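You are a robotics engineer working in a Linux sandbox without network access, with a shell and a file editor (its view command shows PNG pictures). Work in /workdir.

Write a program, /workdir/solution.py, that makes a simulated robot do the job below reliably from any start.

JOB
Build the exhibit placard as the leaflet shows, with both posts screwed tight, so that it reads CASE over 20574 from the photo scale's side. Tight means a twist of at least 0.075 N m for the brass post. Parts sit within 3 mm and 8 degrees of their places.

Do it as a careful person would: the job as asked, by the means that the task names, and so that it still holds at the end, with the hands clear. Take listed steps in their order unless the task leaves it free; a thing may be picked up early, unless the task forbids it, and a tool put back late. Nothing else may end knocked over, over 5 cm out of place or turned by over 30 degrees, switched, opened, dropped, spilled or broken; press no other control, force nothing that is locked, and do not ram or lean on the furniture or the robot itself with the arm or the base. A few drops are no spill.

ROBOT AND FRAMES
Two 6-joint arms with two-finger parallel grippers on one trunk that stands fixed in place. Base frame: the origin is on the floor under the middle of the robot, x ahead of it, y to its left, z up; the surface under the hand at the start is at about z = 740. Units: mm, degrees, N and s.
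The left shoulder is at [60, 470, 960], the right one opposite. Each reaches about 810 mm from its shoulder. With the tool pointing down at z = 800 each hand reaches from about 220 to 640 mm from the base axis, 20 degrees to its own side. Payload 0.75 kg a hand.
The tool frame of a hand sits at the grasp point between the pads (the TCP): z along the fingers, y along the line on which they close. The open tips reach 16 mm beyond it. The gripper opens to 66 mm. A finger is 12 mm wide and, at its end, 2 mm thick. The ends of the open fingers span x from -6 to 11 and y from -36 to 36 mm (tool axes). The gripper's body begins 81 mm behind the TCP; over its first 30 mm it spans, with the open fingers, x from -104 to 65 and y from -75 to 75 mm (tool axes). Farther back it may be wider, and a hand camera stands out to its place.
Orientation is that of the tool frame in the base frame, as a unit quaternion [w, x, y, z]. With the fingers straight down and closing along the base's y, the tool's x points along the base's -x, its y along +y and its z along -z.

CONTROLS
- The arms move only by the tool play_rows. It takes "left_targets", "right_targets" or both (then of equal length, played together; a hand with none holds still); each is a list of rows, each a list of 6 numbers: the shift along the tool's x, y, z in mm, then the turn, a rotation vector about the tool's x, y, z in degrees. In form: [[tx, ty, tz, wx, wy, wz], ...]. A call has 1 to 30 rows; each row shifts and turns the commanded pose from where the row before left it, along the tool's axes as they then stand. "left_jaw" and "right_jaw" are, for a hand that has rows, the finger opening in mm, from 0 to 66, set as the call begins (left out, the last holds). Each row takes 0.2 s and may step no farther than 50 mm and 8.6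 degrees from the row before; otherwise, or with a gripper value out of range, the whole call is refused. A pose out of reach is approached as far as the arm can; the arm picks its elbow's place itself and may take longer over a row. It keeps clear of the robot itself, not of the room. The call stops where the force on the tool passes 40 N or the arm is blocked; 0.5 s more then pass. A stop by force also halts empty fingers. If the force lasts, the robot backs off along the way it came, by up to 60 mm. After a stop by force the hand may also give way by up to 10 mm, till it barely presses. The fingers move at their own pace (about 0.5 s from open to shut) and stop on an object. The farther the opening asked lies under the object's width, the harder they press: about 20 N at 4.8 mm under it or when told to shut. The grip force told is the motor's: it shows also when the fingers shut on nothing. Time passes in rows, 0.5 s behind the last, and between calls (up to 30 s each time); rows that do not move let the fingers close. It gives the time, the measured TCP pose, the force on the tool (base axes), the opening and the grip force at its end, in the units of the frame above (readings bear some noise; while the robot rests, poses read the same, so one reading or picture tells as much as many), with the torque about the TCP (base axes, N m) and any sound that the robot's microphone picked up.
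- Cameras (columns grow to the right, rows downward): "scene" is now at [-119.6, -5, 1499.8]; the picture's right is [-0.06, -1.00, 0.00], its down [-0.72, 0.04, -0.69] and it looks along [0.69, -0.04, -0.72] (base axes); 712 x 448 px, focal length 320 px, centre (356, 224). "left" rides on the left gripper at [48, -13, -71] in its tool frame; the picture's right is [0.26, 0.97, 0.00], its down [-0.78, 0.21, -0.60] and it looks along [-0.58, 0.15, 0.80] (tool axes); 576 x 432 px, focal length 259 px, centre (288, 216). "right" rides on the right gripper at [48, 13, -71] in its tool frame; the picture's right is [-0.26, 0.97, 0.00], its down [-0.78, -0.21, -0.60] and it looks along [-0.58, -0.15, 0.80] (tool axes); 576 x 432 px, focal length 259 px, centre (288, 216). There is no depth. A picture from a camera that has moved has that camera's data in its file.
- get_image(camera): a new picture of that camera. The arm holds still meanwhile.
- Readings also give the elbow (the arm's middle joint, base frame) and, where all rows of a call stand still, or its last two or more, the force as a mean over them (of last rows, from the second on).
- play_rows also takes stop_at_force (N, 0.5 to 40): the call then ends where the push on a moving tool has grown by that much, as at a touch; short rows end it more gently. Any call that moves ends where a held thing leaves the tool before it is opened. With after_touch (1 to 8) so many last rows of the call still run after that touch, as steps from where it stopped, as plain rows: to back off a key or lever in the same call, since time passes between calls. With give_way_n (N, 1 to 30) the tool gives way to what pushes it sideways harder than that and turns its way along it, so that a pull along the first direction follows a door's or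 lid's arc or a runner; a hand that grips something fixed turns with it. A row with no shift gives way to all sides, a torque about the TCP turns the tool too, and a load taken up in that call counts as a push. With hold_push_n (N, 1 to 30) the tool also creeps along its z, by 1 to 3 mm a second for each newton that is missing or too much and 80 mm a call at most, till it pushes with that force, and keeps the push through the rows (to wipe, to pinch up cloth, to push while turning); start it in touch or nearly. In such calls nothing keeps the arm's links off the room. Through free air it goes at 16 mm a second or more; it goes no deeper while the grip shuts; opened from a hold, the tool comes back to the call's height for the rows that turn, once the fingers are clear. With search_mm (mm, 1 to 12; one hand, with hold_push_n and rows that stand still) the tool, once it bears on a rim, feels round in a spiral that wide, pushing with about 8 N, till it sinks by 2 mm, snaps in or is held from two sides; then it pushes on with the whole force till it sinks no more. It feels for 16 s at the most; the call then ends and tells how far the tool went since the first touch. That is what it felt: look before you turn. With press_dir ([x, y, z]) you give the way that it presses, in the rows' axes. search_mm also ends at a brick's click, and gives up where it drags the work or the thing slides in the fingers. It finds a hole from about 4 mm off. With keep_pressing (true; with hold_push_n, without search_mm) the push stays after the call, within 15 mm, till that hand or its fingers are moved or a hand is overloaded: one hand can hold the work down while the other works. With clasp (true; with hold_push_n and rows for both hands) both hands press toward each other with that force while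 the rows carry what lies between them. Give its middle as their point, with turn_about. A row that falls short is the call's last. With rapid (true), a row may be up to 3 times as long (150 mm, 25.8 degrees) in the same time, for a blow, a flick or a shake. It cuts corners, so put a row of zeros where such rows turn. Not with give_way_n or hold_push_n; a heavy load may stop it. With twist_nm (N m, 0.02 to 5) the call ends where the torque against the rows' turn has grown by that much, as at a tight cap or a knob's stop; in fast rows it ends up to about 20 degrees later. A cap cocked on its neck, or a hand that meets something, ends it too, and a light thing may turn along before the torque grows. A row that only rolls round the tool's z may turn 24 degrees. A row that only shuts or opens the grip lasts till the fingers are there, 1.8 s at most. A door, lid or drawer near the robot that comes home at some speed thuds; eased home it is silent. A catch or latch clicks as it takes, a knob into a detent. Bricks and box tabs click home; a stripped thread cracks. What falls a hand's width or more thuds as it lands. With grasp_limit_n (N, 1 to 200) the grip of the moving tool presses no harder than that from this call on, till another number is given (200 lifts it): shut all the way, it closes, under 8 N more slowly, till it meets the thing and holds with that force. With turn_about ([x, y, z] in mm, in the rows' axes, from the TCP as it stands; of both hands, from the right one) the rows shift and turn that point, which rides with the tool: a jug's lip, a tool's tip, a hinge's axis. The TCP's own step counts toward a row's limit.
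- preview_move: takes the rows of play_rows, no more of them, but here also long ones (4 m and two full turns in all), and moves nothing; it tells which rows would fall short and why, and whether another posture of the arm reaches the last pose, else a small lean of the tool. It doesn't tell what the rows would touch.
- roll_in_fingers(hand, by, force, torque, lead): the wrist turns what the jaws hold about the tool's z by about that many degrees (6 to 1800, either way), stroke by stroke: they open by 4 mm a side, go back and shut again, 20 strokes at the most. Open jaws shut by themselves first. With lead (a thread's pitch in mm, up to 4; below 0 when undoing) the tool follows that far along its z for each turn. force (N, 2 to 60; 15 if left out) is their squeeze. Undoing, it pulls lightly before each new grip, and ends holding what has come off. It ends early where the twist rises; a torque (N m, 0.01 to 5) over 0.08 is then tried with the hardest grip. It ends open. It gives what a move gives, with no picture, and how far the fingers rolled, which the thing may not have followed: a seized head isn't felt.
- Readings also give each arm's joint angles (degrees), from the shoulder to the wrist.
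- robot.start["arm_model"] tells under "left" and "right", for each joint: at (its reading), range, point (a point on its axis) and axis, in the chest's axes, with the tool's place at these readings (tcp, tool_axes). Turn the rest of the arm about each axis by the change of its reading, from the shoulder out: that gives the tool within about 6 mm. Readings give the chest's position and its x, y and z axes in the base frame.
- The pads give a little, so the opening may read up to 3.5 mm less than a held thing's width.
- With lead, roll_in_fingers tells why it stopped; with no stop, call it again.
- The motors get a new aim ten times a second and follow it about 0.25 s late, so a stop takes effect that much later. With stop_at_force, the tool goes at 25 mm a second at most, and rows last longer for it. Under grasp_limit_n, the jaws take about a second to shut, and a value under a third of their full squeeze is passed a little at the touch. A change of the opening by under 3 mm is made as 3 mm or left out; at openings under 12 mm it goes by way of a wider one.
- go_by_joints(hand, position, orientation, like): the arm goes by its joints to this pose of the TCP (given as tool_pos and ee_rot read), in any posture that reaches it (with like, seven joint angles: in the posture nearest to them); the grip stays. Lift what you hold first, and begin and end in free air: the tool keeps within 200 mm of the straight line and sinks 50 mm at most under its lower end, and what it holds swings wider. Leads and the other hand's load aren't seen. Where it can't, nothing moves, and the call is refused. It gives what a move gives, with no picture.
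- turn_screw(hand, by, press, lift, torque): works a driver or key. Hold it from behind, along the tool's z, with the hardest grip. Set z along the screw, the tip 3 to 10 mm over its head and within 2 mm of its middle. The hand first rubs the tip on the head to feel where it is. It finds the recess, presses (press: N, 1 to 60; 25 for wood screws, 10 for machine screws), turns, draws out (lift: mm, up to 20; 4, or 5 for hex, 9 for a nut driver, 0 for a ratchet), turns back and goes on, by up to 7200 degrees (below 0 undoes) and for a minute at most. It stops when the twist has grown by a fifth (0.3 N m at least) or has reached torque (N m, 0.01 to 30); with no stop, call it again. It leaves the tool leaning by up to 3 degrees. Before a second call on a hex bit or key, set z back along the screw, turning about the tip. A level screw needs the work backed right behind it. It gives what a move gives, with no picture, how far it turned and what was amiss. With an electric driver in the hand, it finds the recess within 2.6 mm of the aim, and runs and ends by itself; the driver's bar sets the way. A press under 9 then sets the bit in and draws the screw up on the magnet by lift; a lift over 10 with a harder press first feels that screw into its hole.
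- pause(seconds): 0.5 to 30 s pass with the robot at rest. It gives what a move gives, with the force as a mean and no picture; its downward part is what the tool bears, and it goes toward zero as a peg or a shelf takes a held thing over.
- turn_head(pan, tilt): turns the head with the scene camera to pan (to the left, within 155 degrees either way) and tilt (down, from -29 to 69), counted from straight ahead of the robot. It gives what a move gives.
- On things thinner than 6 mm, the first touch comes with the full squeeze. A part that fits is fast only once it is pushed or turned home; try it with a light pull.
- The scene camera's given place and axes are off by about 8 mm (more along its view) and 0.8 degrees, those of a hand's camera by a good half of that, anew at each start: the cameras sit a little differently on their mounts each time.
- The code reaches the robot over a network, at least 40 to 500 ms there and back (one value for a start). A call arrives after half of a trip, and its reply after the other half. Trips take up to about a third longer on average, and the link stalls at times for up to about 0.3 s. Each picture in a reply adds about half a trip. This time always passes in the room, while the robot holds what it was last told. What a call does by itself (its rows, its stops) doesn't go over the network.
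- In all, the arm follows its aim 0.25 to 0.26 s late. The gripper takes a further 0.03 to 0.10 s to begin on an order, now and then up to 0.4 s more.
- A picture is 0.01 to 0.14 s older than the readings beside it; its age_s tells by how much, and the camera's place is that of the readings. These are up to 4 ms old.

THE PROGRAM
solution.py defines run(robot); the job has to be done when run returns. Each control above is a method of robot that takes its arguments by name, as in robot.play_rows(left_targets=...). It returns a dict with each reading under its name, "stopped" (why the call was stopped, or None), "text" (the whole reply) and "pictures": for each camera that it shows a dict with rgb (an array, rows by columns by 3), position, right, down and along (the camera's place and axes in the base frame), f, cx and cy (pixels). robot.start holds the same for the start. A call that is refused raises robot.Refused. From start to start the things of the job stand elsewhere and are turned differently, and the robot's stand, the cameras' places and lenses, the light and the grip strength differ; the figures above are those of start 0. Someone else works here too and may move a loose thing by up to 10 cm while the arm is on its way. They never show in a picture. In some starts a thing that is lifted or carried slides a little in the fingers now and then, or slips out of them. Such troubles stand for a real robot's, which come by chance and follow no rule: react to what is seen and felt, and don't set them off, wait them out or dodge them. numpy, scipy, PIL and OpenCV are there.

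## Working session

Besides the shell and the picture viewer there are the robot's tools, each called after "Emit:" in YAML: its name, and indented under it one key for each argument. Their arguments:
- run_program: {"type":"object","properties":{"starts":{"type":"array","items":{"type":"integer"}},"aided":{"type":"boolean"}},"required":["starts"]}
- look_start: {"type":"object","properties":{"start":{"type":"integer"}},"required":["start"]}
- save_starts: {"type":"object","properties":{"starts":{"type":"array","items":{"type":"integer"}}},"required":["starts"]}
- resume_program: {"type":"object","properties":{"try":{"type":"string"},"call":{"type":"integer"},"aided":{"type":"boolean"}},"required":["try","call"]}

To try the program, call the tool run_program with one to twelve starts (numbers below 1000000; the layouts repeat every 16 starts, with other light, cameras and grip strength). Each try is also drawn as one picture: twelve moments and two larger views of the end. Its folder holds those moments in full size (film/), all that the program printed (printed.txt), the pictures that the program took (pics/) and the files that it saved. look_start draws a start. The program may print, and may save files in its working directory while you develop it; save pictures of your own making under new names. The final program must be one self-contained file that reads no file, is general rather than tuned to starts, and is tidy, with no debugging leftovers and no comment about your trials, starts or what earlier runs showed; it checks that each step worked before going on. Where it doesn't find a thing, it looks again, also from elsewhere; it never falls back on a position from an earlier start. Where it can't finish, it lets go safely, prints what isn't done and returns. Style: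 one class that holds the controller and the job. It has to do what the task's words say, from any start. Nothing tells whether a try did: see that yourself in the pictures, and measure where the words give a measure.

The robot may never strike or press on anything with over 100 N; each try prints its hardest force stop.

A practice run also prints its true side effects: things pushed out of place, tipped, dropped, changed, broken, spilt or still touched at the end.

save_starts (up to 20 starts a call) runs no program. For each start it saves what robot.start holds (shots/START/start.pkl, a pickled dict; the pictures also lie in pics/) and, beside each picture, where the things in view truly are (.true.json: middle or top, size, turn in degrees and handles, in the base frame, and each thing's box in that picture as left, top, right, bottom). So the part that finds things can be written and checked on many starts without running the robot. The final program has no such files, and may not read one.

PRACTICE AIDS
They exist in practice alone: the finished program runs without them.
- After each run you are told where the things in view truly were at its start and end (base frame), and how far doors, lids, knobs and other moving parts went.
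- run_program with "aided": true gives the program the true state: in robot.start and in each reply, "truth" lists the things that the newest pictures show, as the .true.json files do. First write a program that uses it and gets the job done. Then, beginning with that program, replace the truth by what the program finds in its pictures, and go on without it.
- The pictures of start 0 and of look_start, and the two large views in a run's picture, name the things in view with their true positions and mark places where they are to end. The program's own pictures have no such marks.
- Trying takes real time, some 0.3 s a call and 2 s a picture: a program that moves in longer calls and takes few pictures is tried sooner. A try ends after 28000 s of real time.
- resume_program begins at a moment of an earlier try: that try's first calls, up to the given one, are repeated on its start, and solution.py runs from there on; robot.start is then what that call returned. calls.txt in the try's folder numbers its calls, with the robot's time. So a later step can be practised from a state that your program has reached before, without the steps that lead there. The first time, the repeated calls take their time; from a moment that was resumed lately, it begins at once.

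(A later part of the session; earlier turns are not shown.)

```bash
cd /workdir; ls -R runs/003_start0 | head -60; cat runs/003_start0/calls.txt | cut -c1-200; grep -v PREVIEW runs/003_start0/printed.txt | grep -v "^chest\|^head\|elbow\|torque\|grasp_force" | cut -c1-260 | head -90; grep PREVIEW runs/003_start0/printed.txt | cut -c1-500
```

```text
runs/003_start0:
calls.txt
film
film.png
pics
printed.txt
solution.py

runs/003_start0/film:
00_0s.png
01_0s.png
02_5s.png
03_5s.png
04_5s.png
05_11s.png
06_11s.png
07_11s.png
08_11s.png
09_11s.png
10_14s.png
11_14s.png

runs/003_start0/pics:
000_left.json
000_left.png
000_right.json
000_right.png
000_scene.json
000_scene.png
007_right.json
007_right.png
011_right.json
011_right.png
018_scene.json
018_scene.png
021_left.json
021_left.png
1 0.1 s preview_move
2 1.2 s play_rows
3 1.3 s preview_move
4 2.7 s play_rows
5 2.8 s preview_move
6 3.8 s play_rows
7 3.9 s get_image
8 4.0 s preview_move
9 5.3 s play_rows
10 5.4 s get_image
11 5.4 s preview_move
12 7.2 s play_rows
13 7.2 s preview_move
14 9.4 s play_rows
15 10.5 s turn_head
16 10.6 s get_image
17 10.7 s preview_move
18 13.4 s play_rows
19 13.5 s get_image
['Refused', '_answer', '_n', 'start']
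MOVE left [ 400.  450. 1000.] [0. 0. 1. 0.]
clock: 1.2
left_tool_pos: [401.8, 448.4, 998.6]
left_ee_rot: [-0.002, -0.001, 1.0, -0.001]
left_force: [5.0, -0.5, 1.7]
left_finger_gap: 0.0
left_joint angles: [3.5, -1.8, 0.0, 104.0, 0.2, 78.0, 3.6]
right_tool_pos: [343.6, -76.9, 1011.7]
right_ee_rot: [-0.007, -0.004, 1.0, -0.01]
right_force: [-0.5, -1.6, -1.9]
right_finger_gap: 66.1
right_joint angles: [54.2, 27.1, 0.0, 60.7, 0.1, 93.6, 53.6]
left joints allow a turn about the tool's z of: [170.0, -170.0]
MOVE right [ 450. -150. 1050.] [0. 0. 1. 0.]
clock: 2.7
left_tool_pos: [400.0, 448.5, 998.6]
left_ee_rot: [-0.002, -0.001, 1.0, -0.001]
left_force: [5.1, -1.1, 1.1]
left_finger_gap: 0.0
left_joint angles: [3.5, -2.1, 0.0, 104.4, 0.2, 78.0, 3.6]
right_tool_pos: [448.8, -152.0, 1050.6]
right_ee_rot: [-0.002, 0.003, 1.0, 0.002]
right_force: [-7.3, -6.1, -3.3]
right_finger_gap: 0.0
right_joint angles: [39.1, 32.1, 0.0, 44.8, 0.3, 103.1, 39.5]
right joints allow a turn about the tool's z of: [130.0, -210.0]
MOVE right [ 620.  -60. 1010.] [0.216 0.    0.976 0.   ]
clock: 3.8
left_tool_pos: [399.9, 448.6, 998.5]
left_ee_rot: [-0.002, -0.001, 1.0, -0.001]
left_force: [3.7, -0.5, 0.6]
left_finger_gap: 0.0
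left_joint angles: [3.5, -2.2, 0.0, 104.4, 0.2, 78.0, 3.6]
right_tool_pos: [499.0, -127.9, 1039.6]
right_ee_rot: [0.057, 0.004, 0.998, 0.003]
right_force: [-3.4, -2.7, -1.0]
right_finger_gap: 0.0
right_joint angles: [39.3, 49.2, 0.0, 15.7, -4.1, 109.7, 38.1]
right hand out of reach, approached as far as the arm can: row 2 (row 2: the arm is stretched; short by 24.0 mm and 3.0 degrees)
right joints allow a turn about the tool's z of: [130.0, -210.0]
MOVE right [ 660. -150. 1000.] [0.259 0.    0.966 0.   ]
clock: 5.3
left_tool_pos: [399.7, 448.6, 998.4]
left_ee_rot: [-0.002, -0.001, 1.0, -0.001]
left_force: [3.8, -0.5, 1.2]
left_finger_gap: 0.0
left_joint angles: [3.5, -2.2, 0.0, 104.4, 0.2, 78.0, 3.5]
right_tool_pos: [533.5, -213.6, 1006.9]
right_ee_rot: [0.095, 0.005, 0.995, 0.002]
right_force: [8.0, 5.6, 2.2]
right_finger_gap: 0.0
right_joint angles: [30.4, 31.0, 0.0, 55.8, -5.3, 83.7, 31.1]
right joints allow a turn about the tool's z of: [140.0, -200.0]
MOVE right [ 450. -150. 1050.] [0. 0. 1. 0.]
clock: 7.2
left_tool_pos: [399.5, 448.6, 998.4]
left_ee_rot: [-0.002, -0.001, 1.0, -0.001]
left_force: [3.8, -0.2, 0.9]
left_finger_gap: 0.0
left_joint angles: [3.5, -2.2, 0.0, 104.5, 0.2, 78.0, 3.5]
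right_tool_pos: [351.5, -217.0, 1124.1]
right_ee_rot: [-0.156, -0.002, 0.988, 0.001]
right_force: [4.8, 3.3, 2.6]
right_finger_gap: 0.0
right_joint angles: [35.6, 17.5, 0.0, 55.8, 12.1, 120.9, 40.3]
right joints allow a turn about the tool's z of: [130.0, -210.0]
MOVE right [ 300. -450. 1050.] [0. 0. 1. 0.]
clock: 9.4
left_tool_pos: [399.3, 448.6, 998.4]
left_ee_rot: [-0.002, -0.001, 1.0, -0.001]
left_force: [2.5, 0.2, 0.8]
left_finger_gap: 0.0
left_joint angles: [3.5, -2.2, 0.0, 104.5, 0.2, 78.0, 3.5]
right_tool_pos: [236.1, -453.1, 1164.9]
right_ee_rot: [-0.153, -0.004, 0.988, 0.011]
right_force: [3.7, 1.4, 3.4]
right_finger_gap: 0.0
right_joint angles: [3.1, -20.3, 0.0, 92.2, 2.5, 125.7, 3.9]
right hand out of reach, approached as far as the arm can: row 8 (row 8: joint 5 at its end (1 is at the shoulder); short by 35.0 mm and 0.0 degrees)
right joints allow a turn about the tool's z of: [170.0, -170.0]
clock: 10.5
left_tool_pos: [399.2, 448.6, 998.4]
left_ee_rot: [-0.002, -0.001, 1.0, -0.001]
left_force: [3.6, -1.3, 1.1]
left_finger_gap: 0.0
left_joint angles: [3.5, -2.2, 0.0, 104.5, 0.2, 78.0, 3.5]
right_tool_pos: [236.0, -453.2, 1164.8]
right_ee_rot: [-0.154, -0.004, 0.988, 0.011]
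right_force: [3.1, 2.2, 2.4]
PREVIEW {'stopped': None, 'text': 'every row is in reach', 'every row is in reach': '', 'truth': [{'name': 'placard base', 'centre': [445.0, -22.0, 754.0], 'size': [320.0, 110.0, 29.0], 'yaw': -96.0, 'tilt': 0, 'foot_top_z': [740.0, 769.0]}, {'name': 'number tile', 'centre': [310.0, 300.0, 765.0], 'size': [40.0, 12.0, 50.0], 'yaw': 176.0, 'tilt': 0, 'foot_top_z': [740.0, 790.0]}, {'name': 'number tile', 'centre': [594.0, 287.0, 765.0], 'size': [40.0, 12.0, 50.0], 'yaw': -42.0, 'tilt': 0, 'foot_t
PREVIEW {'stopped': None, 'text': 'every row is in reach', 'every row is in reach': '', 'truth': [{'name': 'placard base', 'centre': [445.0, -22.0, 754.0], 'size': [320.0, 110.0, 29.0], 'yaw': -96.0, 'tilt': 0, 'foot_top_z': [740.0, 769.0]}, {'name': 'number tile', 'centre': [310.0, 300.0, 765.0], 'size': [40.0, 12.0, 50.0], 'yaw': 176.0, 'tilt': 0, 'foot_top_z': [740.0, 790.0]}, {'name': 'number tile', 'centre': [594.0, 287.0, 765.0], 'size': [40.0, 12.0, 50.0], 'yaw': -42.0, 'tilt': 0, 'foot_t
PREVIEW {'stopped': None, 'text': 'right hand would fall short: row 2, 3, 4, 5 (row 2: the arm is stretched; short by 23.0 mm and 3.0 degrees; no clear posture reaches the last pose from here)', 'right hand would fall short': 'row 2, 3, 4, 5 (row 2: the arm is stretched; short by 23.0 mm and 3.0 degrees; no clear posture reaches the last pose from here)', 'truth': [{'name': 'placard base', 'centre': [445.0, -22.0, 754.0], 'size': [320.0, 110.0, 29.0], 'yaw': -96.0, 'tilt': 0, 'foot_top_z': [740.
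PREVIEW {'stopped': None, 'text': 'every row is in reach', 'every row is in reach': '', 'truth': [{'name': 'placard base', 'centre': [445.0, -22.0, 754.0], 'size': [320.0, 110.0, 29.0], 'yaw': -96.0, 'tilt': 0, 'foot_top_z': [740.0, 769.0]}, {'name': 'number tile', 'centre': [310.0, 300.0, 765.0], 'size': [40.0, 12.0, 50.0], 'yaw': 176.0, 'tilt': 0, 'foot_top_z': [740.0, 790.0]}, {'name': 'number tile', 'centre': [594.0, 287.0, 765.0], 'size': [40.0, 12.0, 50.0], 'yaw': -42.0, 'tilt': 0, 'foot_t
PREVIEW {'stopped': None, 'text': 'every row is in reach', 'every row is in reach': '', 'truth': [{'name': 'placard base', 'centre': [445.0, -22.0, 754.0], 'size': [320.0, 110.0, 29.0], 'yaw': -96.0, 'tilt': 0, 'foot_top_z': [740.0, 769.0]}, {'name': 'number tile', 'centre': [310.0, 300.0, 765.0], 'size': [40.0, 12.0, 50.0], 'yaw': 176.0, 'tilt': 0, 'foot_top_z': [740.0, 790.0]}, {'name': 'number tile', 'centre': [594.0, 287.0, 765.0], 'size': [40.0, 12.0, 50.0], 'yaw': -42.0, 'tilt': 0, 'foot_t
PREVIEW {'stopped': None, 'text': 'right hand would fall short: row 8, 9 (row 8: joint 5 at its end (1 is at the shoulder); short by 21.0 mm and 0.0 degrees; no clear posture reaches the last pose from here; it does with the tool turned by [10.0, -11.0, -3.0] degrees about the base axes)', 'right hand would fall short': 'row 8, 9 (row 8: joint 5 at its end (1 is at the shoulder); short by 21.0 mm and 0.0 degrees; no clear posture reaches the last pose from here; it does with the tool turned by [
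PREVIEW {'stopped': None, 'text': 'left hand would fall short: row 10, 11 (row 10: the arm is stretched; short by 34.0 mm and 2.0 degrees; no clear posture reaches the last pose from here; it does with the tool turned by [-19.0, -21.0, -9.0] degrees about the base axes)', 'left hand would fall short': 'row 10, 11 (row 10: the arm is stretched; short by 34.0 mm and 2.0 degrees; no clear posture reaches the last pose from here; it does with the tool turned by [-19.0, -21.0, -9.0] degrees about the
```

View /workdir/runs/003_start0/film.png

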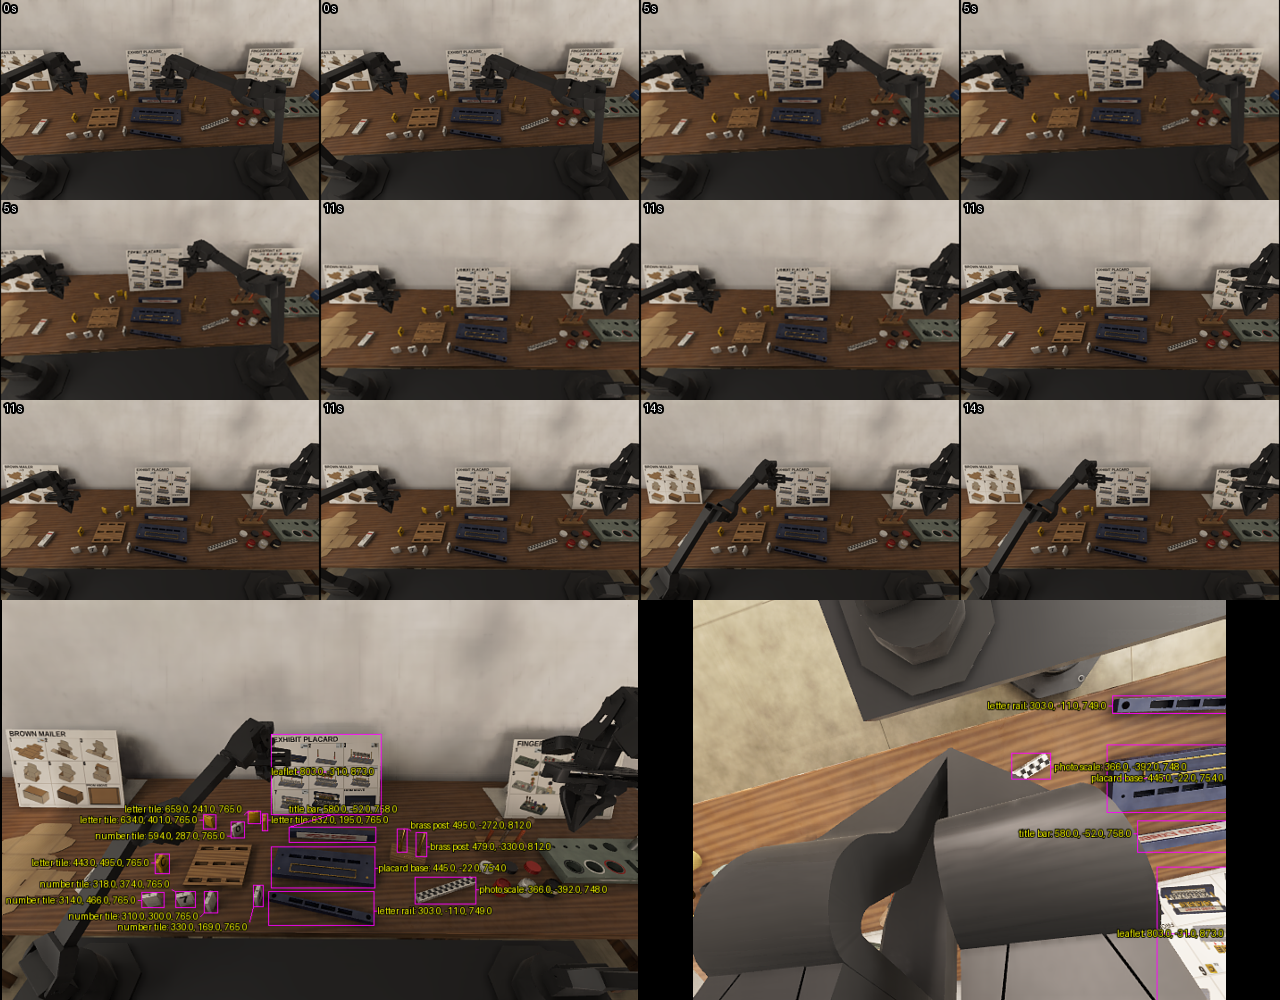

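```bash
cd /workdir; python3 -c "
from PIL import Image
W=Image.new('RGB',(576*3,432))
for i,s in enumerate(['007_right','011_right','021_left']):
    W.paste(Image.open(f'runs/003_start0/pics/{s}.png').rotate(180),(i*576,0))
W.save('v/a.png')
Image.open('runs/003_start0/pics/018_scene.png').crop((130,130,530,370)).resize((1600,960),Image.BICUBIC).save('v/b.png')
"
```

```text
(no output)
```

View /workdir/v/a.png

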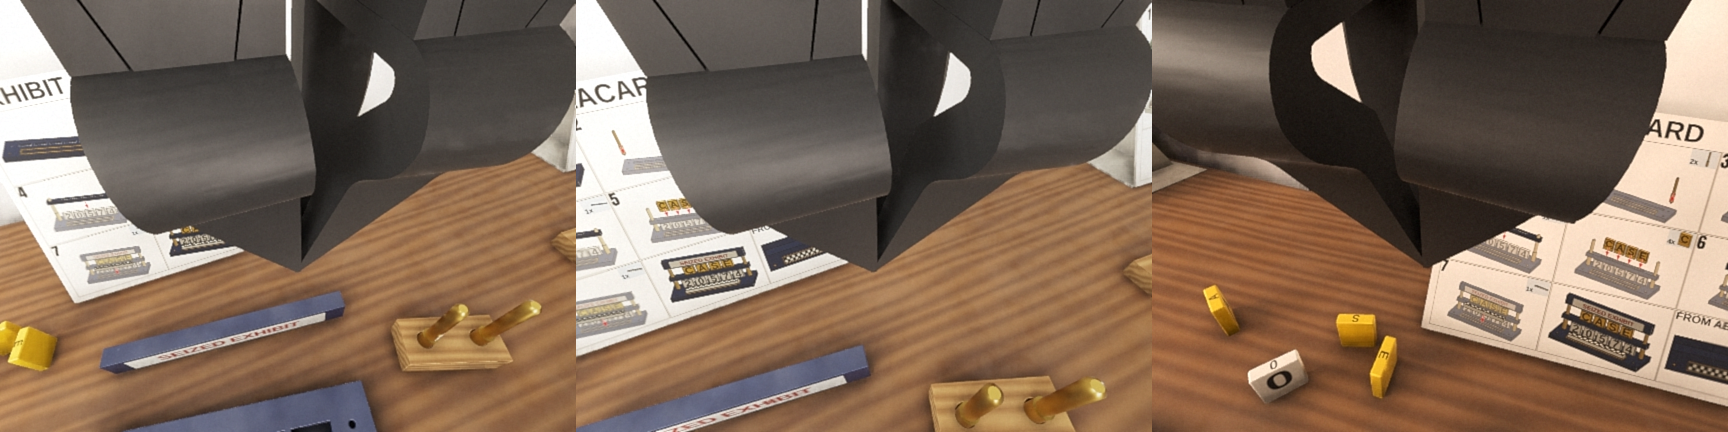

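View /workdir/v/b.png

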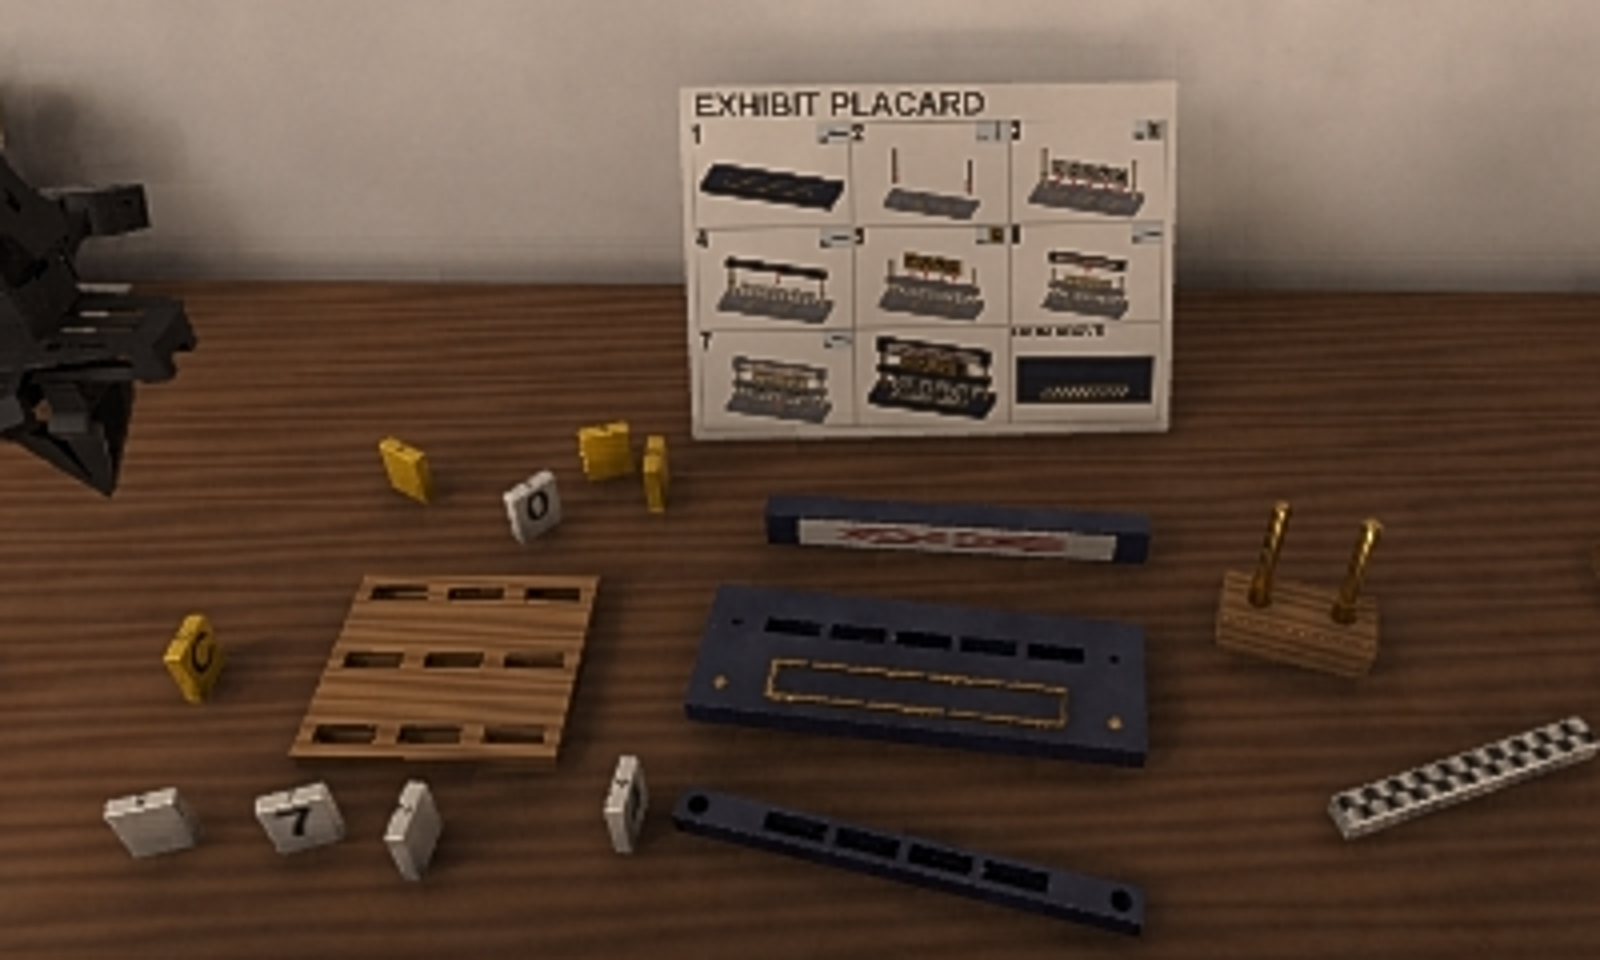

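```bash
cd /workdir; mkdir -p dev; cat > dev/xlib.py <<'EOF'
import numpy as np, time, pickle
from scipy.spatial.transform import Rotation as Rot
def q2R(q): return Rot.from_quat([q[1],q[2],q[3],q[0]]).as_matrix()
def R2q(R):
    q=Rot.from_matrix(R).as_quat(); return [float(q[3]),float(q[0]),float(q[1]),float(q[2])]
DOWN=np.diag([-1.,1,-1])
def rx(a): return Rot.from_euler('x',a,degrees=True).as_matrix()
def rz(a): return Rot.from_euler('z',a,degrees=True).as_matrix()
def ry(a): return Rot.from_euler('y',a,degrees=True).as_matrix()
SH={'left':np.array([60.,470,960]),'right':np.array([60.,-470,960])}
def ik(h,p,R):
    w=np.array(p,float)-200*R[:,2]-SH[h]
    d=np.linalg.norm(w); r=np.hypot(w[0],w[1]); az=np.degrees(np.arctan2(w[1],w[0]))
    a,b=305.94,300.
    if d>a+b-1: return None,d
    bend=np.degrees(np.arccos((d*d-a*a-b*b)/(2*a*b)))
    up=np.degrees(np.arctan2(r,w[2]))-np.degrees(np.arccos((a*a+d*d-b*b)/(2*a*d)))
    j2=up-11.31; j4=bend+11.31
    F=rz(az)@ry(j2+j4-90)
    M=F.T@R@np.array([[0,0,-1],[0,1,0],[1,0,0]]).T.T
    z=F.T@R[:,2]
    j6=np.degrees(np.arccos(np.clip(z[0],-1,1))); j5=np.degrees(np.arctan2(z[1],-z[2]))
    N=(rx(j5)@ry(j6)).T@F.T@R
    j7=np.degrees(np.arctan2(N[2,1],N[1,1]))
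    s=1 if h=='right' else -1
    return np.array([s*az,j2,0,j4,s*j5,j6,s*j7]),d
class X:
    def __init__(s,robot):
        s.robot=robot; s.r=robot.start; s.log=[]
        s.cmd={h:s.pose(h) for h in SH}
    def pose(s,h): return np.array(s.r[h+'_tool_pos']),q2R(s.r[h+'_ee_rot'])
    def call(s,name,**a):
        r=getattr(s.robot,name)(**a)
        if 'left_tool_pos' in r: s.r=r
        s.log.append((name,a,r)); return r
    def save(s): pickle.dump((s.robot.start,s.log),open('log.pkl','wb'))
    def show(s,h,tag=''):
        p,R=s.pose(h); c,Rc=s.cmd[h]; r=s.r
        extra=[l for l in r['text'].split('\n') if not any(l.startswith(k) for k in ('clock','left_','right_','chest','head','left joints','right joints'))]
        print(tag,'t',r['clock'],h,'p',p,'err',np.round(p-c,1),'rot',np.round(Rot.from_matrix(R@Rc.T).as_rotvec(degrees=True),1),'F',r[h+'_force'],'gap',r[h+'_finger_gap'],r[h+'_grasp_force'],r['stopped'] or '',extra or '')
    def rows(s,h,p,R,step=40,ang=8):
        p0,R0=s.cmd[h]; p=np.array(p,float)
        rv=Rot.from_matrix(R0.T@R).as_rotvec(degrees=True)
        n=int(max(1,np.ceil(np.linalg.norm(p-p0)/step),np.ceil(np.linalg.norm(rv)/ang)))
        rows=[];Rc=R0
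        for i in range(n):
            rows.append([float(x) for x in list(Rc.T@(p-p0)/n)+list(rv/n)])
            Rc=Rc@Rot.from_rotvec(rv/n,degrees=True).as_matrix()
        return rows
    def move(s,h,p,R=None,jaw=None,step=40,hold=0,tag='',**kw):
        if R is None: R=s.cmd[h][1]
        j,d=ik(h,p,R)
        if j is None: print('UNREACH',h,p,d); return None
        a={h+'_targets':s.rows(h,p,R,step)+[[0.]*6]*hold}
        if jaw is not None: a[h+'_jaw']=jaw
        r=s.call('play_rows',**a,**kw)
        s.cmd[h]=(np.array(p,float),R)
        s.show(h,tag)
        return r
    def goto(s,h,p,R):
        r=s.call('go_by_joints',hand=h,position=[float(x) for x in p],orientation=R2q(R))
        s.cmd[h]=(np.array(p,float),R); s.show(h,'goto'); return r
    def pic(s,c):
        r=s.call('get_image',camera=c); return r
EOF
cat > /tmp/t.py <<'EOF'
import sys; sys.path.insert(0,'dev')
from xlib import *
for s in range(3):
    d=pickle.load(open(f'shots/{s}/start.pkl','rb'))
    for h in SH:
        print(np.round(ik(h,d[h+'_tool_pos'],q2R(d[h+'_ee_rot']))[0],1),d[h+'_joint angles'])
print(np.round(ik('left',[580.4, 143.6, 1007.6],q2R([0.175, -0.002, 0.985, 0.003]))[0],1),[36.0, 53.8, 0.0, 15.5, -12.1, 94.2, 33.6])
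print(np.round(ik('right',[533.5, -213.6, 1006.9],q2R([0.095, 0.005, 0.995, 0.002]))[0],1),[30.4, 31.0, 0.0, 55.8, -5.3, 83.7, 31.1])
for p,R in [([700,-100,930],rz(15)@ry(-75)@DOWN),([700,-130,870],rz(15)@ry(-60)@DOWN),([690,0,930],rz(25)@ry(-75)@DOWN),([700,80,930],rz(-15)@ry(-75)@DOWN)]:
    print(ik('right' if p[1]<50 else 'left',p,R))
EOF
python3 /tmp/t.py
```

```text
[11.  10.2  0.  92.3  0.  78.8 10.7] [11.0, 10.3, 0.0, 92.3, 0.0, 78.8, 10.8]
[54.2 27.1  0.  60.6  0.  93.6 53.7] [54.2, 27.1, 0.0, 60.7, 0.1, 93.5, 53.6]
[39.4  2.8  0.  87.4 -0.  91.  39.3] [39.4, 2.9, 0.0, 87.3, 0.0, 91.0, 39.2]
[56.8 38.5  0.  52.  -0.1 90.8 56.5] [56.8, 38.7, 0.0, 51.9, 0.0, 90.8, 56.3]
[49.9  5.5  0.  83.   0.1 92.7 49.7] [49.9, 5.6, 0.0, 83.0, 0.1, 92.7, 49.7]
[61.1 19.1  0.  65.8 -0.1 96.3 60.7] [61.0, 19.3, 0.0, 65.5, 0.0, 96.3, 60.7]Traceback (most recent call last):
  File "/tmp/t.py", line 7, in <module>
    print(np.round(ik('left',[580.4, 143.6, 1007.6],q2R([0.175, -0.002, 0.985, 0.003]))[0],1),[36.0, 53.8, 0.0, 15.5, -12.1, 94.2, 33.6])
          ~~~~~~~~^^^^^^^^^^^^^^^^^^^^^^^^^^^^^^^^^^^^^^^^^^^^^^^^^^^^^^^^^^^^^^^^^^^^^^^^^^^
    return _wrapfunc(a, 'round', decimals=decimals, out=out)
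    return _wrapit(obj, method, *args, **kwds)
    result = getattr(arr, method)(*args, **kwds)
TypeError: unsupported operand type(s) for *: 'NoneType' and 'float'
```

```bash
cd /workdir; sed -i 's/if d>a+b-1:/if d>a+b-.1:/' dev/xlib.py; python3 /tmp/t.py | tail -6
cat > dev/e1.py <<'EOF'
def run(robot):
    x=X(robot)
    try:
        x.move('left',[400,420,1000],DOWN)
        h='right'
        x.move(h,[450,-150,1000],DOWN)
        for i in range(3): x.move(h,x.cmd[h][0],hold=2,tag='zero')
        for i in range(8): x.move(h,x.cmd[h][0]+[0.7,0,0],tag='x+.7')
        for i in range(8): x.move(h,x.cmd[h][0]+[-0.7,0,0],tag='x-.7')
        for i in range(6): x.move(h,x.cmd[h][0]+[0,0,-0.7],tag='z-.7')
        for i in range(6): x.move(h,x.cmd[h][0]+[0,0,0.7],tag='z+.7')
        x.call('pause',seconds=3); x.show(h,'pause')
        x.move(h,[560,-150,1000],rz(15)@ry(-65)@DOWN)
        for p,a in [([680,-140,990],5),([680,-140,900],5),([680,-30,990],15),([680,-30,900],15),([670,70,970],25),([670,70,900],25)]:
            x.move(h,p,rz(a)@ry(-75)@DOWN); x.pic(h)
        x.move(h,[560,-100,950],rz(15)@ry(-45)@DOWN)
        for p,R in [([470,-160,860],DOWN),([470,-150,810],DOWN),([450,-60,850],rz(30)@ry(-10)@DOWN),([320,-130,830],DOWN),([310,-130,790],ry(-10)@DOWN),([330,-300,930],DOWN),([380,-390,830],DOWN),([380,-390,950],DOWN),([510,-290,930],DOWN),([470,-290,950],ry(-60)@DOWN),([440,-290,880],ry(-70)@DOWN)]:
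            x.move(h,p,R); x.pic(h)
        x.move(h,[400,-300,1000],DOWN)
        h='left'
        for p,R in [([340,380,880],DOWN),([325,374,830],DOWN),([340,200,880],DOWN),([600,290,880],ry(-20)@DOWN),([590,290,830],ry(-30)@DOWN),([470,120,870],DOWN),([450,120,815],rz(-30)@ry(-20)@DOWN)]:
            x.move(h,p,R); x.pic(h)
    finally:
        x.save()
EOF
cat dev/xlib.py dev/e1.py > solution.py
```

```text
(array([ 31.98234597,  54.80506659,   0.        ,  57.50290426,
       -59.63707754,  17.04693534,  67.18402069]), np.float64(557.3762285829988))
(array([ 40.48707053,  67.72657135,   0.        ,  29.24645007,
       -60.84246595,  17.17839822,  63.81869271]), np.float64(598.5330656989755))
(array([ 36.8660077 ,  56.08483726,   0.        ,  52.54441644,
       -96.51786171,  21.22842772, 102.91763296]), np.float64(567.1357154811903))
```

Emit:
run_program:
  starts: [0]

```text
start 0: the program ran to its end; ended at 69 s after 83 calls; force stops 0; side effects: none; picture: runs/004_start0/film.png
truly, at the start (base frame, mm): placard base middle [445.0, -22.0, 754.0], turned -96.0 degrees; number tile middle [310.0, 300.0, 765.0], turned 176.0 degrees; number tile middle [594.0, 287.0, 765.0], turned -42.0 degrees; number tile middle [314.0, 466.0, 765.0], turned 105.0 degrees; number tile middle [318.0, 374.0, 765.0], turned -73.0 degrees; number tile middle [330.0, 169.0, 765.0], turned -6.0 degrees; letter tile middle [443.0, 495.0, 765.0], turned 0.0 degrees; letter tile middle [634.0, 401.0, 765.0], turned 60.0 degrees; letter tile middle [659.0, 241.0, 765.0], turned 106.0 degrees; letter tile middle [632.0, 195.0, 765.0], turned -178.0 degrees; letter rail middle [303.0, -11.0, 749.0], turned -103.0 degrees; title bar middle [580.0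, -52.0, 758.0], turned -94.0 degrees; photo scale middle [366.0, -392.0, 748.0], turned 109.0 degrees; brass post middle [495.0, -272.0, 812.0], turned -105.0 degrees; brass post middle [479.0, -330.0, 812.0], turned -105.0 degrees; tile block middle [450.0, 315.0, 748.0], turned -90.0 degrees
truly, at the end (base frame, mm): placard base middle [445.0, -22.0, 754.0], turned -96.0 degrees; number tile middle [310.0, 300.0, 765.0], turned 176.0 degrees; number tile middle [594.0, 287.0, 765.0], turned -42.0 degrees; number tile middle [314.0, 466.0, 765.0], turned 105.0 degrees; number tile middle [318.0, 374.0, 765.0], turned -73.0 degrees; number tile middle [330.0, 169.0, 765.0], turned -6.0 degrees; letter tile middle [443.0, 495.0, 765.0], turned 0.0 degrees; letter tile middle [659.0, 241.0, 765.0], turned 106.0 degrees; letter rail middle [303.0, -11.0, 749.0], turned -103.0 degrees; title bar middle [580.0, -52.0, 758.0], turned -94.0 degrees; photo scale middle [366.0, -392.0, 748.0], turned 109.0 degrees; brass post middle [495.0, -272.0, 812.0], turned -105.0 degrees; brass post middle [479.0, -330.0, 812.0], turned -105.0 degrees; tile block middle [450.0, 315.0, 748.0], turned -90.0 degrees; post block middle [488.0, -302.0, 758.0], turned -105.0 degrees; powder jar middle [365.0, -555.0, 763.0], turned -90.0 degrees
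 [ 0.3  0.4 -0.4] F [-5.8, -6.0, 1.3] gap 66.1 0.1  
 t 38.1 right p [681.4 -28.6 905.3] err [1.4 1.4 5.3] rot [ 0.7  0.  -0.3] F [1.9, 1.5, 2.7] gap 66.1 0.1  
UNREACH right [670, 70, 970] 634.8671067382769
UNREACH right [670, 70, 900] 631.9092576908175
 t 39.7 right p [564.1 -98.5 940. ] err [  4.1   1.5 -10. ] rot [ 0.   0.3 -0.4] F [4.1, 4.5, -0.2] gap 66.1 0.1  
 t 41.5 right p [ 467.  -157.7  861.9] err [-3.   2.3  1.9] rot [0.2 0.1 0.1] F [-6.3, -4.1, -0.3] gap 66.1 0.0  
 t 42.5 right p [ 473.2 -150.9  817.1] err [ 3.2 -0.9  7.1] rot [ 0.6 -0.2  0.2] F [0.4, 0.5, 0.9] gap 66.1 0.1  
 t 43.9 right p [446.9 -61.  847.6] err [-3.1 -1.  -2.4] rot [-0.1  0.7 -0.8] F [-4.2, -3.7, -0.7] gap 66.1 0.0  
 t 45.3 right p [ 320.6 -126.   827.7] err [ 0.6  4.  -2.3] rot [-0.3  0.2  0.3] F [4.7, 5.2, -1.3] gap 66.1 0.0  
 t 46.4 right p [ 311.8 -125.   797.8] err [1.8 5.  7.8] rot [ 0.9 -0.2  0.1] F [1.1, 0.4, 1.3] gap 66.1 0.0  
 t 48.2 right p [ 326.9 -298.2  929.5] err [-3.1  1.8 -0.5] rot [0.2 0.2 0.1] F [2.2, 1.2, -0.8] gap 66.1 0.1  
 t 49.6 right p [ 379.6 -383.6  835.2] err [-0.4  6.4  5.2] rot [ 1.  -0.7  0.1] F [0.4, 0.1, 1.0] gap 66.1 0.0  
 t 50.9 right p [ 373.3 -385.1  943.8] err [-6.7  4.9 -6.2] rot [0.8 1.  0.6] F [-0.5, -0.4, -2.1] gap 66.1 0.0  
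 t 52.5 right p [ 506.4 -291.   931. ] err [-3.6 -1.   1. ] rot [0.8 0.6 0. ] F [-4.9, -3.0, -0.7] gap 66.1 0.2  
 t 54.8 right p [ 472.  -290.1  947. ] err [ 2.  -0.1 -3. ] rot [ 1.   1.1 -0.5] F [4.1, 3.1, 0.3] gap 66.1 0.1  
 t 55.9 right p [ 442.4 -288.   884.9] err [2.4 2.  4.9] rot [ 0.9 -0.  -0.1] F [1.6, 0.2, 1.8] gap 66.1 0.2  
 t 58.5 right p [ 395.4 -299.1  998.5] err [-4.6  0.9 -1.5] rot [0.5 0.1 0.2] F [-4.3, -1.4, -1.8] gap 66.1 0.1  
 t 59.9 left p [344.5 379.6 885.7] err [ 4.5 -0.4  5.7] rot [-0.2 -0.6  0.1] F [1.4, 1.1, 1.8] gap 66.1 0.0  
 t 61.0 left p [331.1 372.7 836.3] err [ 6.1 -1.3  6.3] rot [-0.1 -0.8  0. ] F [0.9, 0.6, 1.5] gap 66.1 0.1  
 t 62.6 left p [341.3 204.8 878.7] err [ 1.3  4.8 -1.3] rot [ 0.6 -0.1 -0.2] F [-3.5, 2.8, -0.4] gap 66.1 0.1  
 t 64.6 left p [594.5 292.5 878. ] err [-5.5  2.5 -2. ] rot [0.3 0.5 0.4] F [-5.4, 1.8, 0.2] gap 66.1 0.0  
 t 65.7 left p [591.4 291.6 829.1] err [ 1.4  1.6 -0.9] rot [0.3 0.6 0.3] F [3.6, -1.2, 0.1] gap 66.1 0.1  
 t 67.5 left p [471.2 122.9 869.3] err [ 1.2  2.9 -0.7] rot [ 0.7 -0.2 -0.3] F [-6.2, 4.7, -0.2] gap 66.1 0.1  
 t 69.2 left p [451.9 124.5 805.9] err [ 1.9  4.5 -9.1] rot [1.1 0.7 0.9] F [4.9, -5.1, -2.6] gap 66.1 0.1
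```

```bash
cd /workdir; head -48 runs/004_start0/printed.txt | cut -c1-200; ls runs/004_start0 runs/004_start0/pics | grep -v json; cat > dev/sheet.py <<'EOF'
import sys,glob
from PIL import Image, ImageDraw
def sheet(files,out,cols=3,rot=True,scale=1.0):
    ims=[Image.open(f).convert('RGB') for f in files]
    w=int(max(i.width for i in ims)*scale); h=int(max(i.height for i in ims)*scale)
    W=Image.new('RGB',(w*min(cols,len(ims)),h*((len(ims)+cols-1)//cols)))
    for k,(f,i) in enumerate(zip(files,ims)):
        if rot and 'scene' not in f: i=i.rotate(180)
        if scale!=1: i=i.resize((int(i.width*scale),int(i.height*scale)),Image.BICUBIC)
        ImageDraw.Draw(i).text((3,3),f.split('/')[-1][:-4],fill=(0,255,0))
        W.paste(i,((k%cols)*w,(k//cols)*h))
    W.save(out)
if __name__=='__main__':
    d=sys.argv[1]; fs=sorted(glob.glob(d+'/pics/*.png'),key=lambda f:int(f.split('/')[-1].split('_')[0]))
    a,b=int(sys.argv[2]),int(sys.argv[3])
    sheet(fs[a:b],sys.argv[4] if len(sys.argv)>4 else 'v/a.png',int(sys.argv[5]) if len(sys.argv)>5 else 3,scale=float(sys.argv[6]) if len(sys.argv)>6 else 1)
EOF
python3 dev/sheet.py runs/004_start0 3 7 v/a.png 2 1.6
```

```text
 t 1.0 left p [401.4 417.7 999.4] err [ 1.4 -2.3 -0.6] rot [0.  0.2 0.2] F [4.7, -1.1, 1.8] gap 66.1 0.1  
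 t 2.3 right p [ 448.7 -153.3 1000.6] err [-1.3 -3.3  0.6] rot [ 0.1  0.2 -0.3] F [-6.1, -5.5, -1.7] gap 66.1 0.0  
zero t 3.5 right p [ 448.8 -152.9 1000.6] err [-1.2 -2.9  0.6] rot [ 0.2  0.2 -0.3] F [-5.8, -4.2, -2.0] gap 66.1 0.0  
zero t 4.6 right p [ 449.  -152.8 1000.7] err [-1.  -2.8  0.7] rot [ 0.2  0.1 -0.3] F [-5.2, -4.4, -1.4] gap 66.1 0.0  
zero t 5.8 right p [ 449.  -152.8 1000.9] err [-1.  -2.8  0.9] rot [ 0.2  0.1 -0.3] F [-5.4, -4.4, -1.8] gap 66.1 0.1  
x+.7 t 6.5 right p [ 449.1 -152.7 1000.9] err [-1.6 -2.7  0.9] rot [ 0.3  0.1 -0.3] F [-6.2, -3.8, -1.3] gap 66.1 0.0  
x+.7 t 7.3 right p [ 449.9 -152.  1001. ] err [-1.5 -2.   1. ] rot [ 0.3  0.1 -0.3] F [-5.3, -4.6, -2.4] gap 66.1 0.0  
x+.7 t 8.0 right p [ 450.  -151.9 1001. ] err [-2.1 -1.9  1. ] rot [ 0.3  0.  -0.2] F [-6.6, -4.7, -1.8] gap 66.1 0.1  
x+.7 t 8.8 right p [ 450.8 -151.5 1001.2] err [-2.  -1.5  1.2] rot [ 0.3  0.1 -0.2] F [-6.3, -4.6, -2.1] gap 66.1 0.1  
x+.7 t 9.5 right p [ 451.4 -150.9 1000.5] err [-2.1 -0.9  0.5] rot [ 0.3  0.1 -0.2] F [-6.4, -5.5, -2.2] gap 66.1 0.0  
x+.7 t 10.2 right p [ 451.8 -150.5 1001.1] err [-2.4 -0.5  1.1] rot [ 0.3  0.1 -0.2] F [-7.2, -5.1, -2.3] gap 66.1 0.0  
x+.7 t 11.0 right p [ 452.5 -150.1 1000.7] err [-2.4 -0.1  0.7] rot [ 0.2  0.1 -0.2] F [-7.2, -6.1, -2.1] gap 66.1 0.0  
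x+.7 t 11.8 right p [ 452.7 -150.  1000.8] err [-2.9  0.   0.8] rot [ 0.3  0.1 -0.2] F [-6.9, -5.1, -2.3] gap 66.1 0.1  
x-.7 t 12.5 right p [ 452.7 -150.  1000.9] err [-2.2  0.   0.9] rot [ 0.3  0.1 -0.2] F [-6.9, -6.2, -2.6] gap 66.1 0.1  
x-.7 t 13.2 right p [ 452.8 -150.  1001. ] err [-1.4  0.   1. ] rot [ 0.3  0.1 -0.2] F [-3.8, -3.4, -1.8] gap 66.1 0.0  
x-.7 t 14.0 right p [ 453.1 -149.6 1001.1] err [-0.4  0.4  1.1] rot [ 0.3  0.  -0.2] F [1.6, 2.2, 0.9] gap 66.1 0.0  
x-.7 t 14.8 right p [ 453.2 -149.6 1001.1] err [0.4 0.4 1.1] rot [ 0.3  0.  -0.2] F [-1.1, 0.5, 0.7] gap 66.1 0.1  
x-.7 t 15.5 right p [ 453.3 -149.5 1001. ] err [1.2 0.5 1. ] rot [ 0.3  0.  -0.2] F [2.4, 2.5, 2.4] gap 66.1 0.1  
x-.7 t 16.2 right p [ 453.1 -149.6 1000.1] err [1.7 0.4 0.1] rot [ 0.3  0.  -0.2] F [4.3, 2.3, 1.8] gap 66.1 0.2  
x-.7 t 17.0 right p [ 452.7 -150.   998.4] err [ 2.   0.  -1.6] rot [ 0.3  0.1 -0.2] F [4.6, 3.4, 2.3] gap 66.1 0.0  
x-.7 t 17.8 right p [ 452.6 -150.   998.3] err [ 2.6  0.  -1.7] rot [ 0.3  0.1 -0.2] F [4.6, 3.1, 1.8] gap 66.1 0.0  
z-.7 t 18.5 right p [ 452.4 -150.3  996. ] err [ 2.4 -0.3 -3.3] rot [ 0.2  0.3 -0.2] F [5.3, 4.7, 2.1] gap 66.1 0.0  
z-.7 t 19.2 right p [ 452.4 -150.3  996. ] err [ 2.4 -0.3 -2.6] rot [ 0.2  0.3 -0.1] F [4.4, 3.9, 1.7] gap 66.1 0.1  
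z-.7 t 20.0 right p [ 452.1 -150.1  994.8] err [ 2.1 -0.1 -3.1] rot [ 0.2  0.3 -0.1] F [6.8, 4.0, 1.1] gap 66.1 0.0  
z-.7 t 20.8 right p [ 451.9 -150.3  994.3] err [ 1.9 -0.3 -2.9] rot [ 0.1  0.3 -0.1] F [2.6, 3.0, 0.9] gap 66.1 0.0  
z-.7 t 21.5 right p [ 451.8 -150.4  992.7] err [ 1.8 -0.4 -3.8] rot [ 0.1  0.3 -0.1] F [6.3, 4.4, 1.7] gap 66.1 0.1  
z-.7 t 22.2 right p [ 451.8 -150.4  992.7] err [ 1.8 -0.4 -3.1] rot [ 0.1  0.3 -0.1] F [4.4, 2.5, 1.4] gap 66.1 0.0  
z+.7 t 23.0 right p [ 451.7 -150.4  992.7] err [ 1.7 -0.4 -3.8] rot [ 0.1  0.3 -0.1] F [3.9, 3.4, 1.0] gap 66.1 0.1  
z+.7 t 23.7 right p [ 451.6 -150.4  992.7] err [ 1.6 -0.4 -4.5] rot [ 0.1  0.3 -0.1] F [5.1, 3.2, 1.2] gap 66.1 0.1  
z+.7 t 24.5 right p [ 451.3 -150.6  992.7] err [ 1.3 -0.6 -5.2] rot [ 0.1  0.5 -0.1] F [4.0, 2.1, -0.2] gap 66.1 0.0  
z+.7 t 25.2 right p [ 450.7 -150.9  992.7] err [ 0.7 -0.9 -5.9] rot [-0.1  0.6 -0.1] F [0.9, 0.9, -1.6] gap 66.1 0.1  
z+.7 t 26.0 right p [ 450.  -151.5  993. ] err [ 0.  -1.5 -6.3] rot [-0.2  0.8 -0.1] F [-1.9, -1.8, -2.2] gap 66.1 0.0  
z+.7 t 26.8 right p [ 450.  -151.5  993.2] err [ 0.  -1.5 -6.8] rot [-0.2  0.8 -0.1] F [0.8, 0.0, -1.4] gap 66.1 0.1  
pause t 30.3 right p [ 450.1 -151.4  993.9] err [ 0.1 -1.4 -6.1] rot [-0.1  0.7 -0.1] F [0.9, 0.6, -1.4] gap 66.1 0.1  
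 t 32.6 right p [ 558.3 -149.1 1006.6] err [-1.7  0.9  6.6] rot [ 1.4  0.3 -0.2] F [0.6, 0.7, 2.9] gap 66.1 0.0  
 t 34.0 right p [ 674.1 -138.5  986.4] err [-5.9  1.5 -3.6] rot [0.4 0.9 0.4] F [-6.9, -5.3, 1.8] gap 66.1 0.1  
 t 35.2 right p [ 679.5 -136.2  906.6] err [-0.5  3.8  6.6] rot [1.  0.2 0.3] F [0.9, 0.5, 2.1] gap 66.1 0.1  
 t 36.9 right p [680.9 -29.7 989.1] err [ 0.9  0.3 -0.9] rot [ 0.3  0.4 -0.4] F [-5.8, -6.0, 1.3] gap 66.1 0.1  
 t 38.1 right p [681.4 -28.6 905.3] err [1.4 1.4 5.3] rot [ 0.7  0.  -0.3] F [1.9, 1.5, 2.7] gap 66.1 0.1  
UNREACH right [670, 70, 970] 634.8671067382769
UNREACH right [670, 70, 900] 631.9092576908175
 t 39.7 right p [564.1 -98.5 940. ] err [  4.1   1.5 -10. ] rot [ 0.   0.3 -0.4] F [4.1, 4.5, -0.2] gap 66.1 0.1  
 t 41.5 right p [ 467.  -157.7  861.9] err [-3.   2.3  1.9] rot [0.2 0.1 0.1] F [-6.3, -4.1, -0.3] gap 66.1 0.0  
 t 42.5 right p [ 473.2 -150.9  817.1] err [ 3.2 -0.9  7.1] rot [ 0.6 -0.2  0.2] F [0.4, 0.5, 0.9] gap 66.1 0.1  
 t 43.9 right p [446.9 -61.  847.6] err [-3.1 -1.  -2.4] rot [-0.1  0.7 -0.8] F [-4.2, -3.7, -0.7] gap 66.1 0.0  
 t 45.3 right p [ 320.6 -126.   827.7] err [ 0.6  4.  -2.3] rot [-0.3  0.2  0.3] F [4.7, 5.2, -1.3] gap 66.1 0.0  
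 t 46.4 right p [ 311.8 -125.   797.8] err [1.8 5.  7.8] rot [ 0.9 -0.2  0.1] F [1.1, 0.4, 1.3] gap 66.1 0.0  
 t 48.2 right p [ 326.9 -298.2  929.5] err [-3.1  1.8 -0.5] rot [0.2 0.2 0.1] F [2.2, 1.2, -0.8] gap 66.1 0.1  
runs/004_start0:
calls.txt
film
film.png
log.pkl
pics
printed.txt
solution.py

runs/004_start0/pics:
000_left.png
000_right.png
000_scene.png
043_right.png
045_right.png
047_right.png
050_right.png
051_right.png
052_right.png
055_right.png
057_right.png
060_right.png
062_right.png
064_right.png
066_right.png
069_right.png
071_right.png
073_right.png
076_right.png
078_right.png
082_left.png
084_left.png
086_left.png
088_left.png
091_left.png
093_left.png
095_left.png
```

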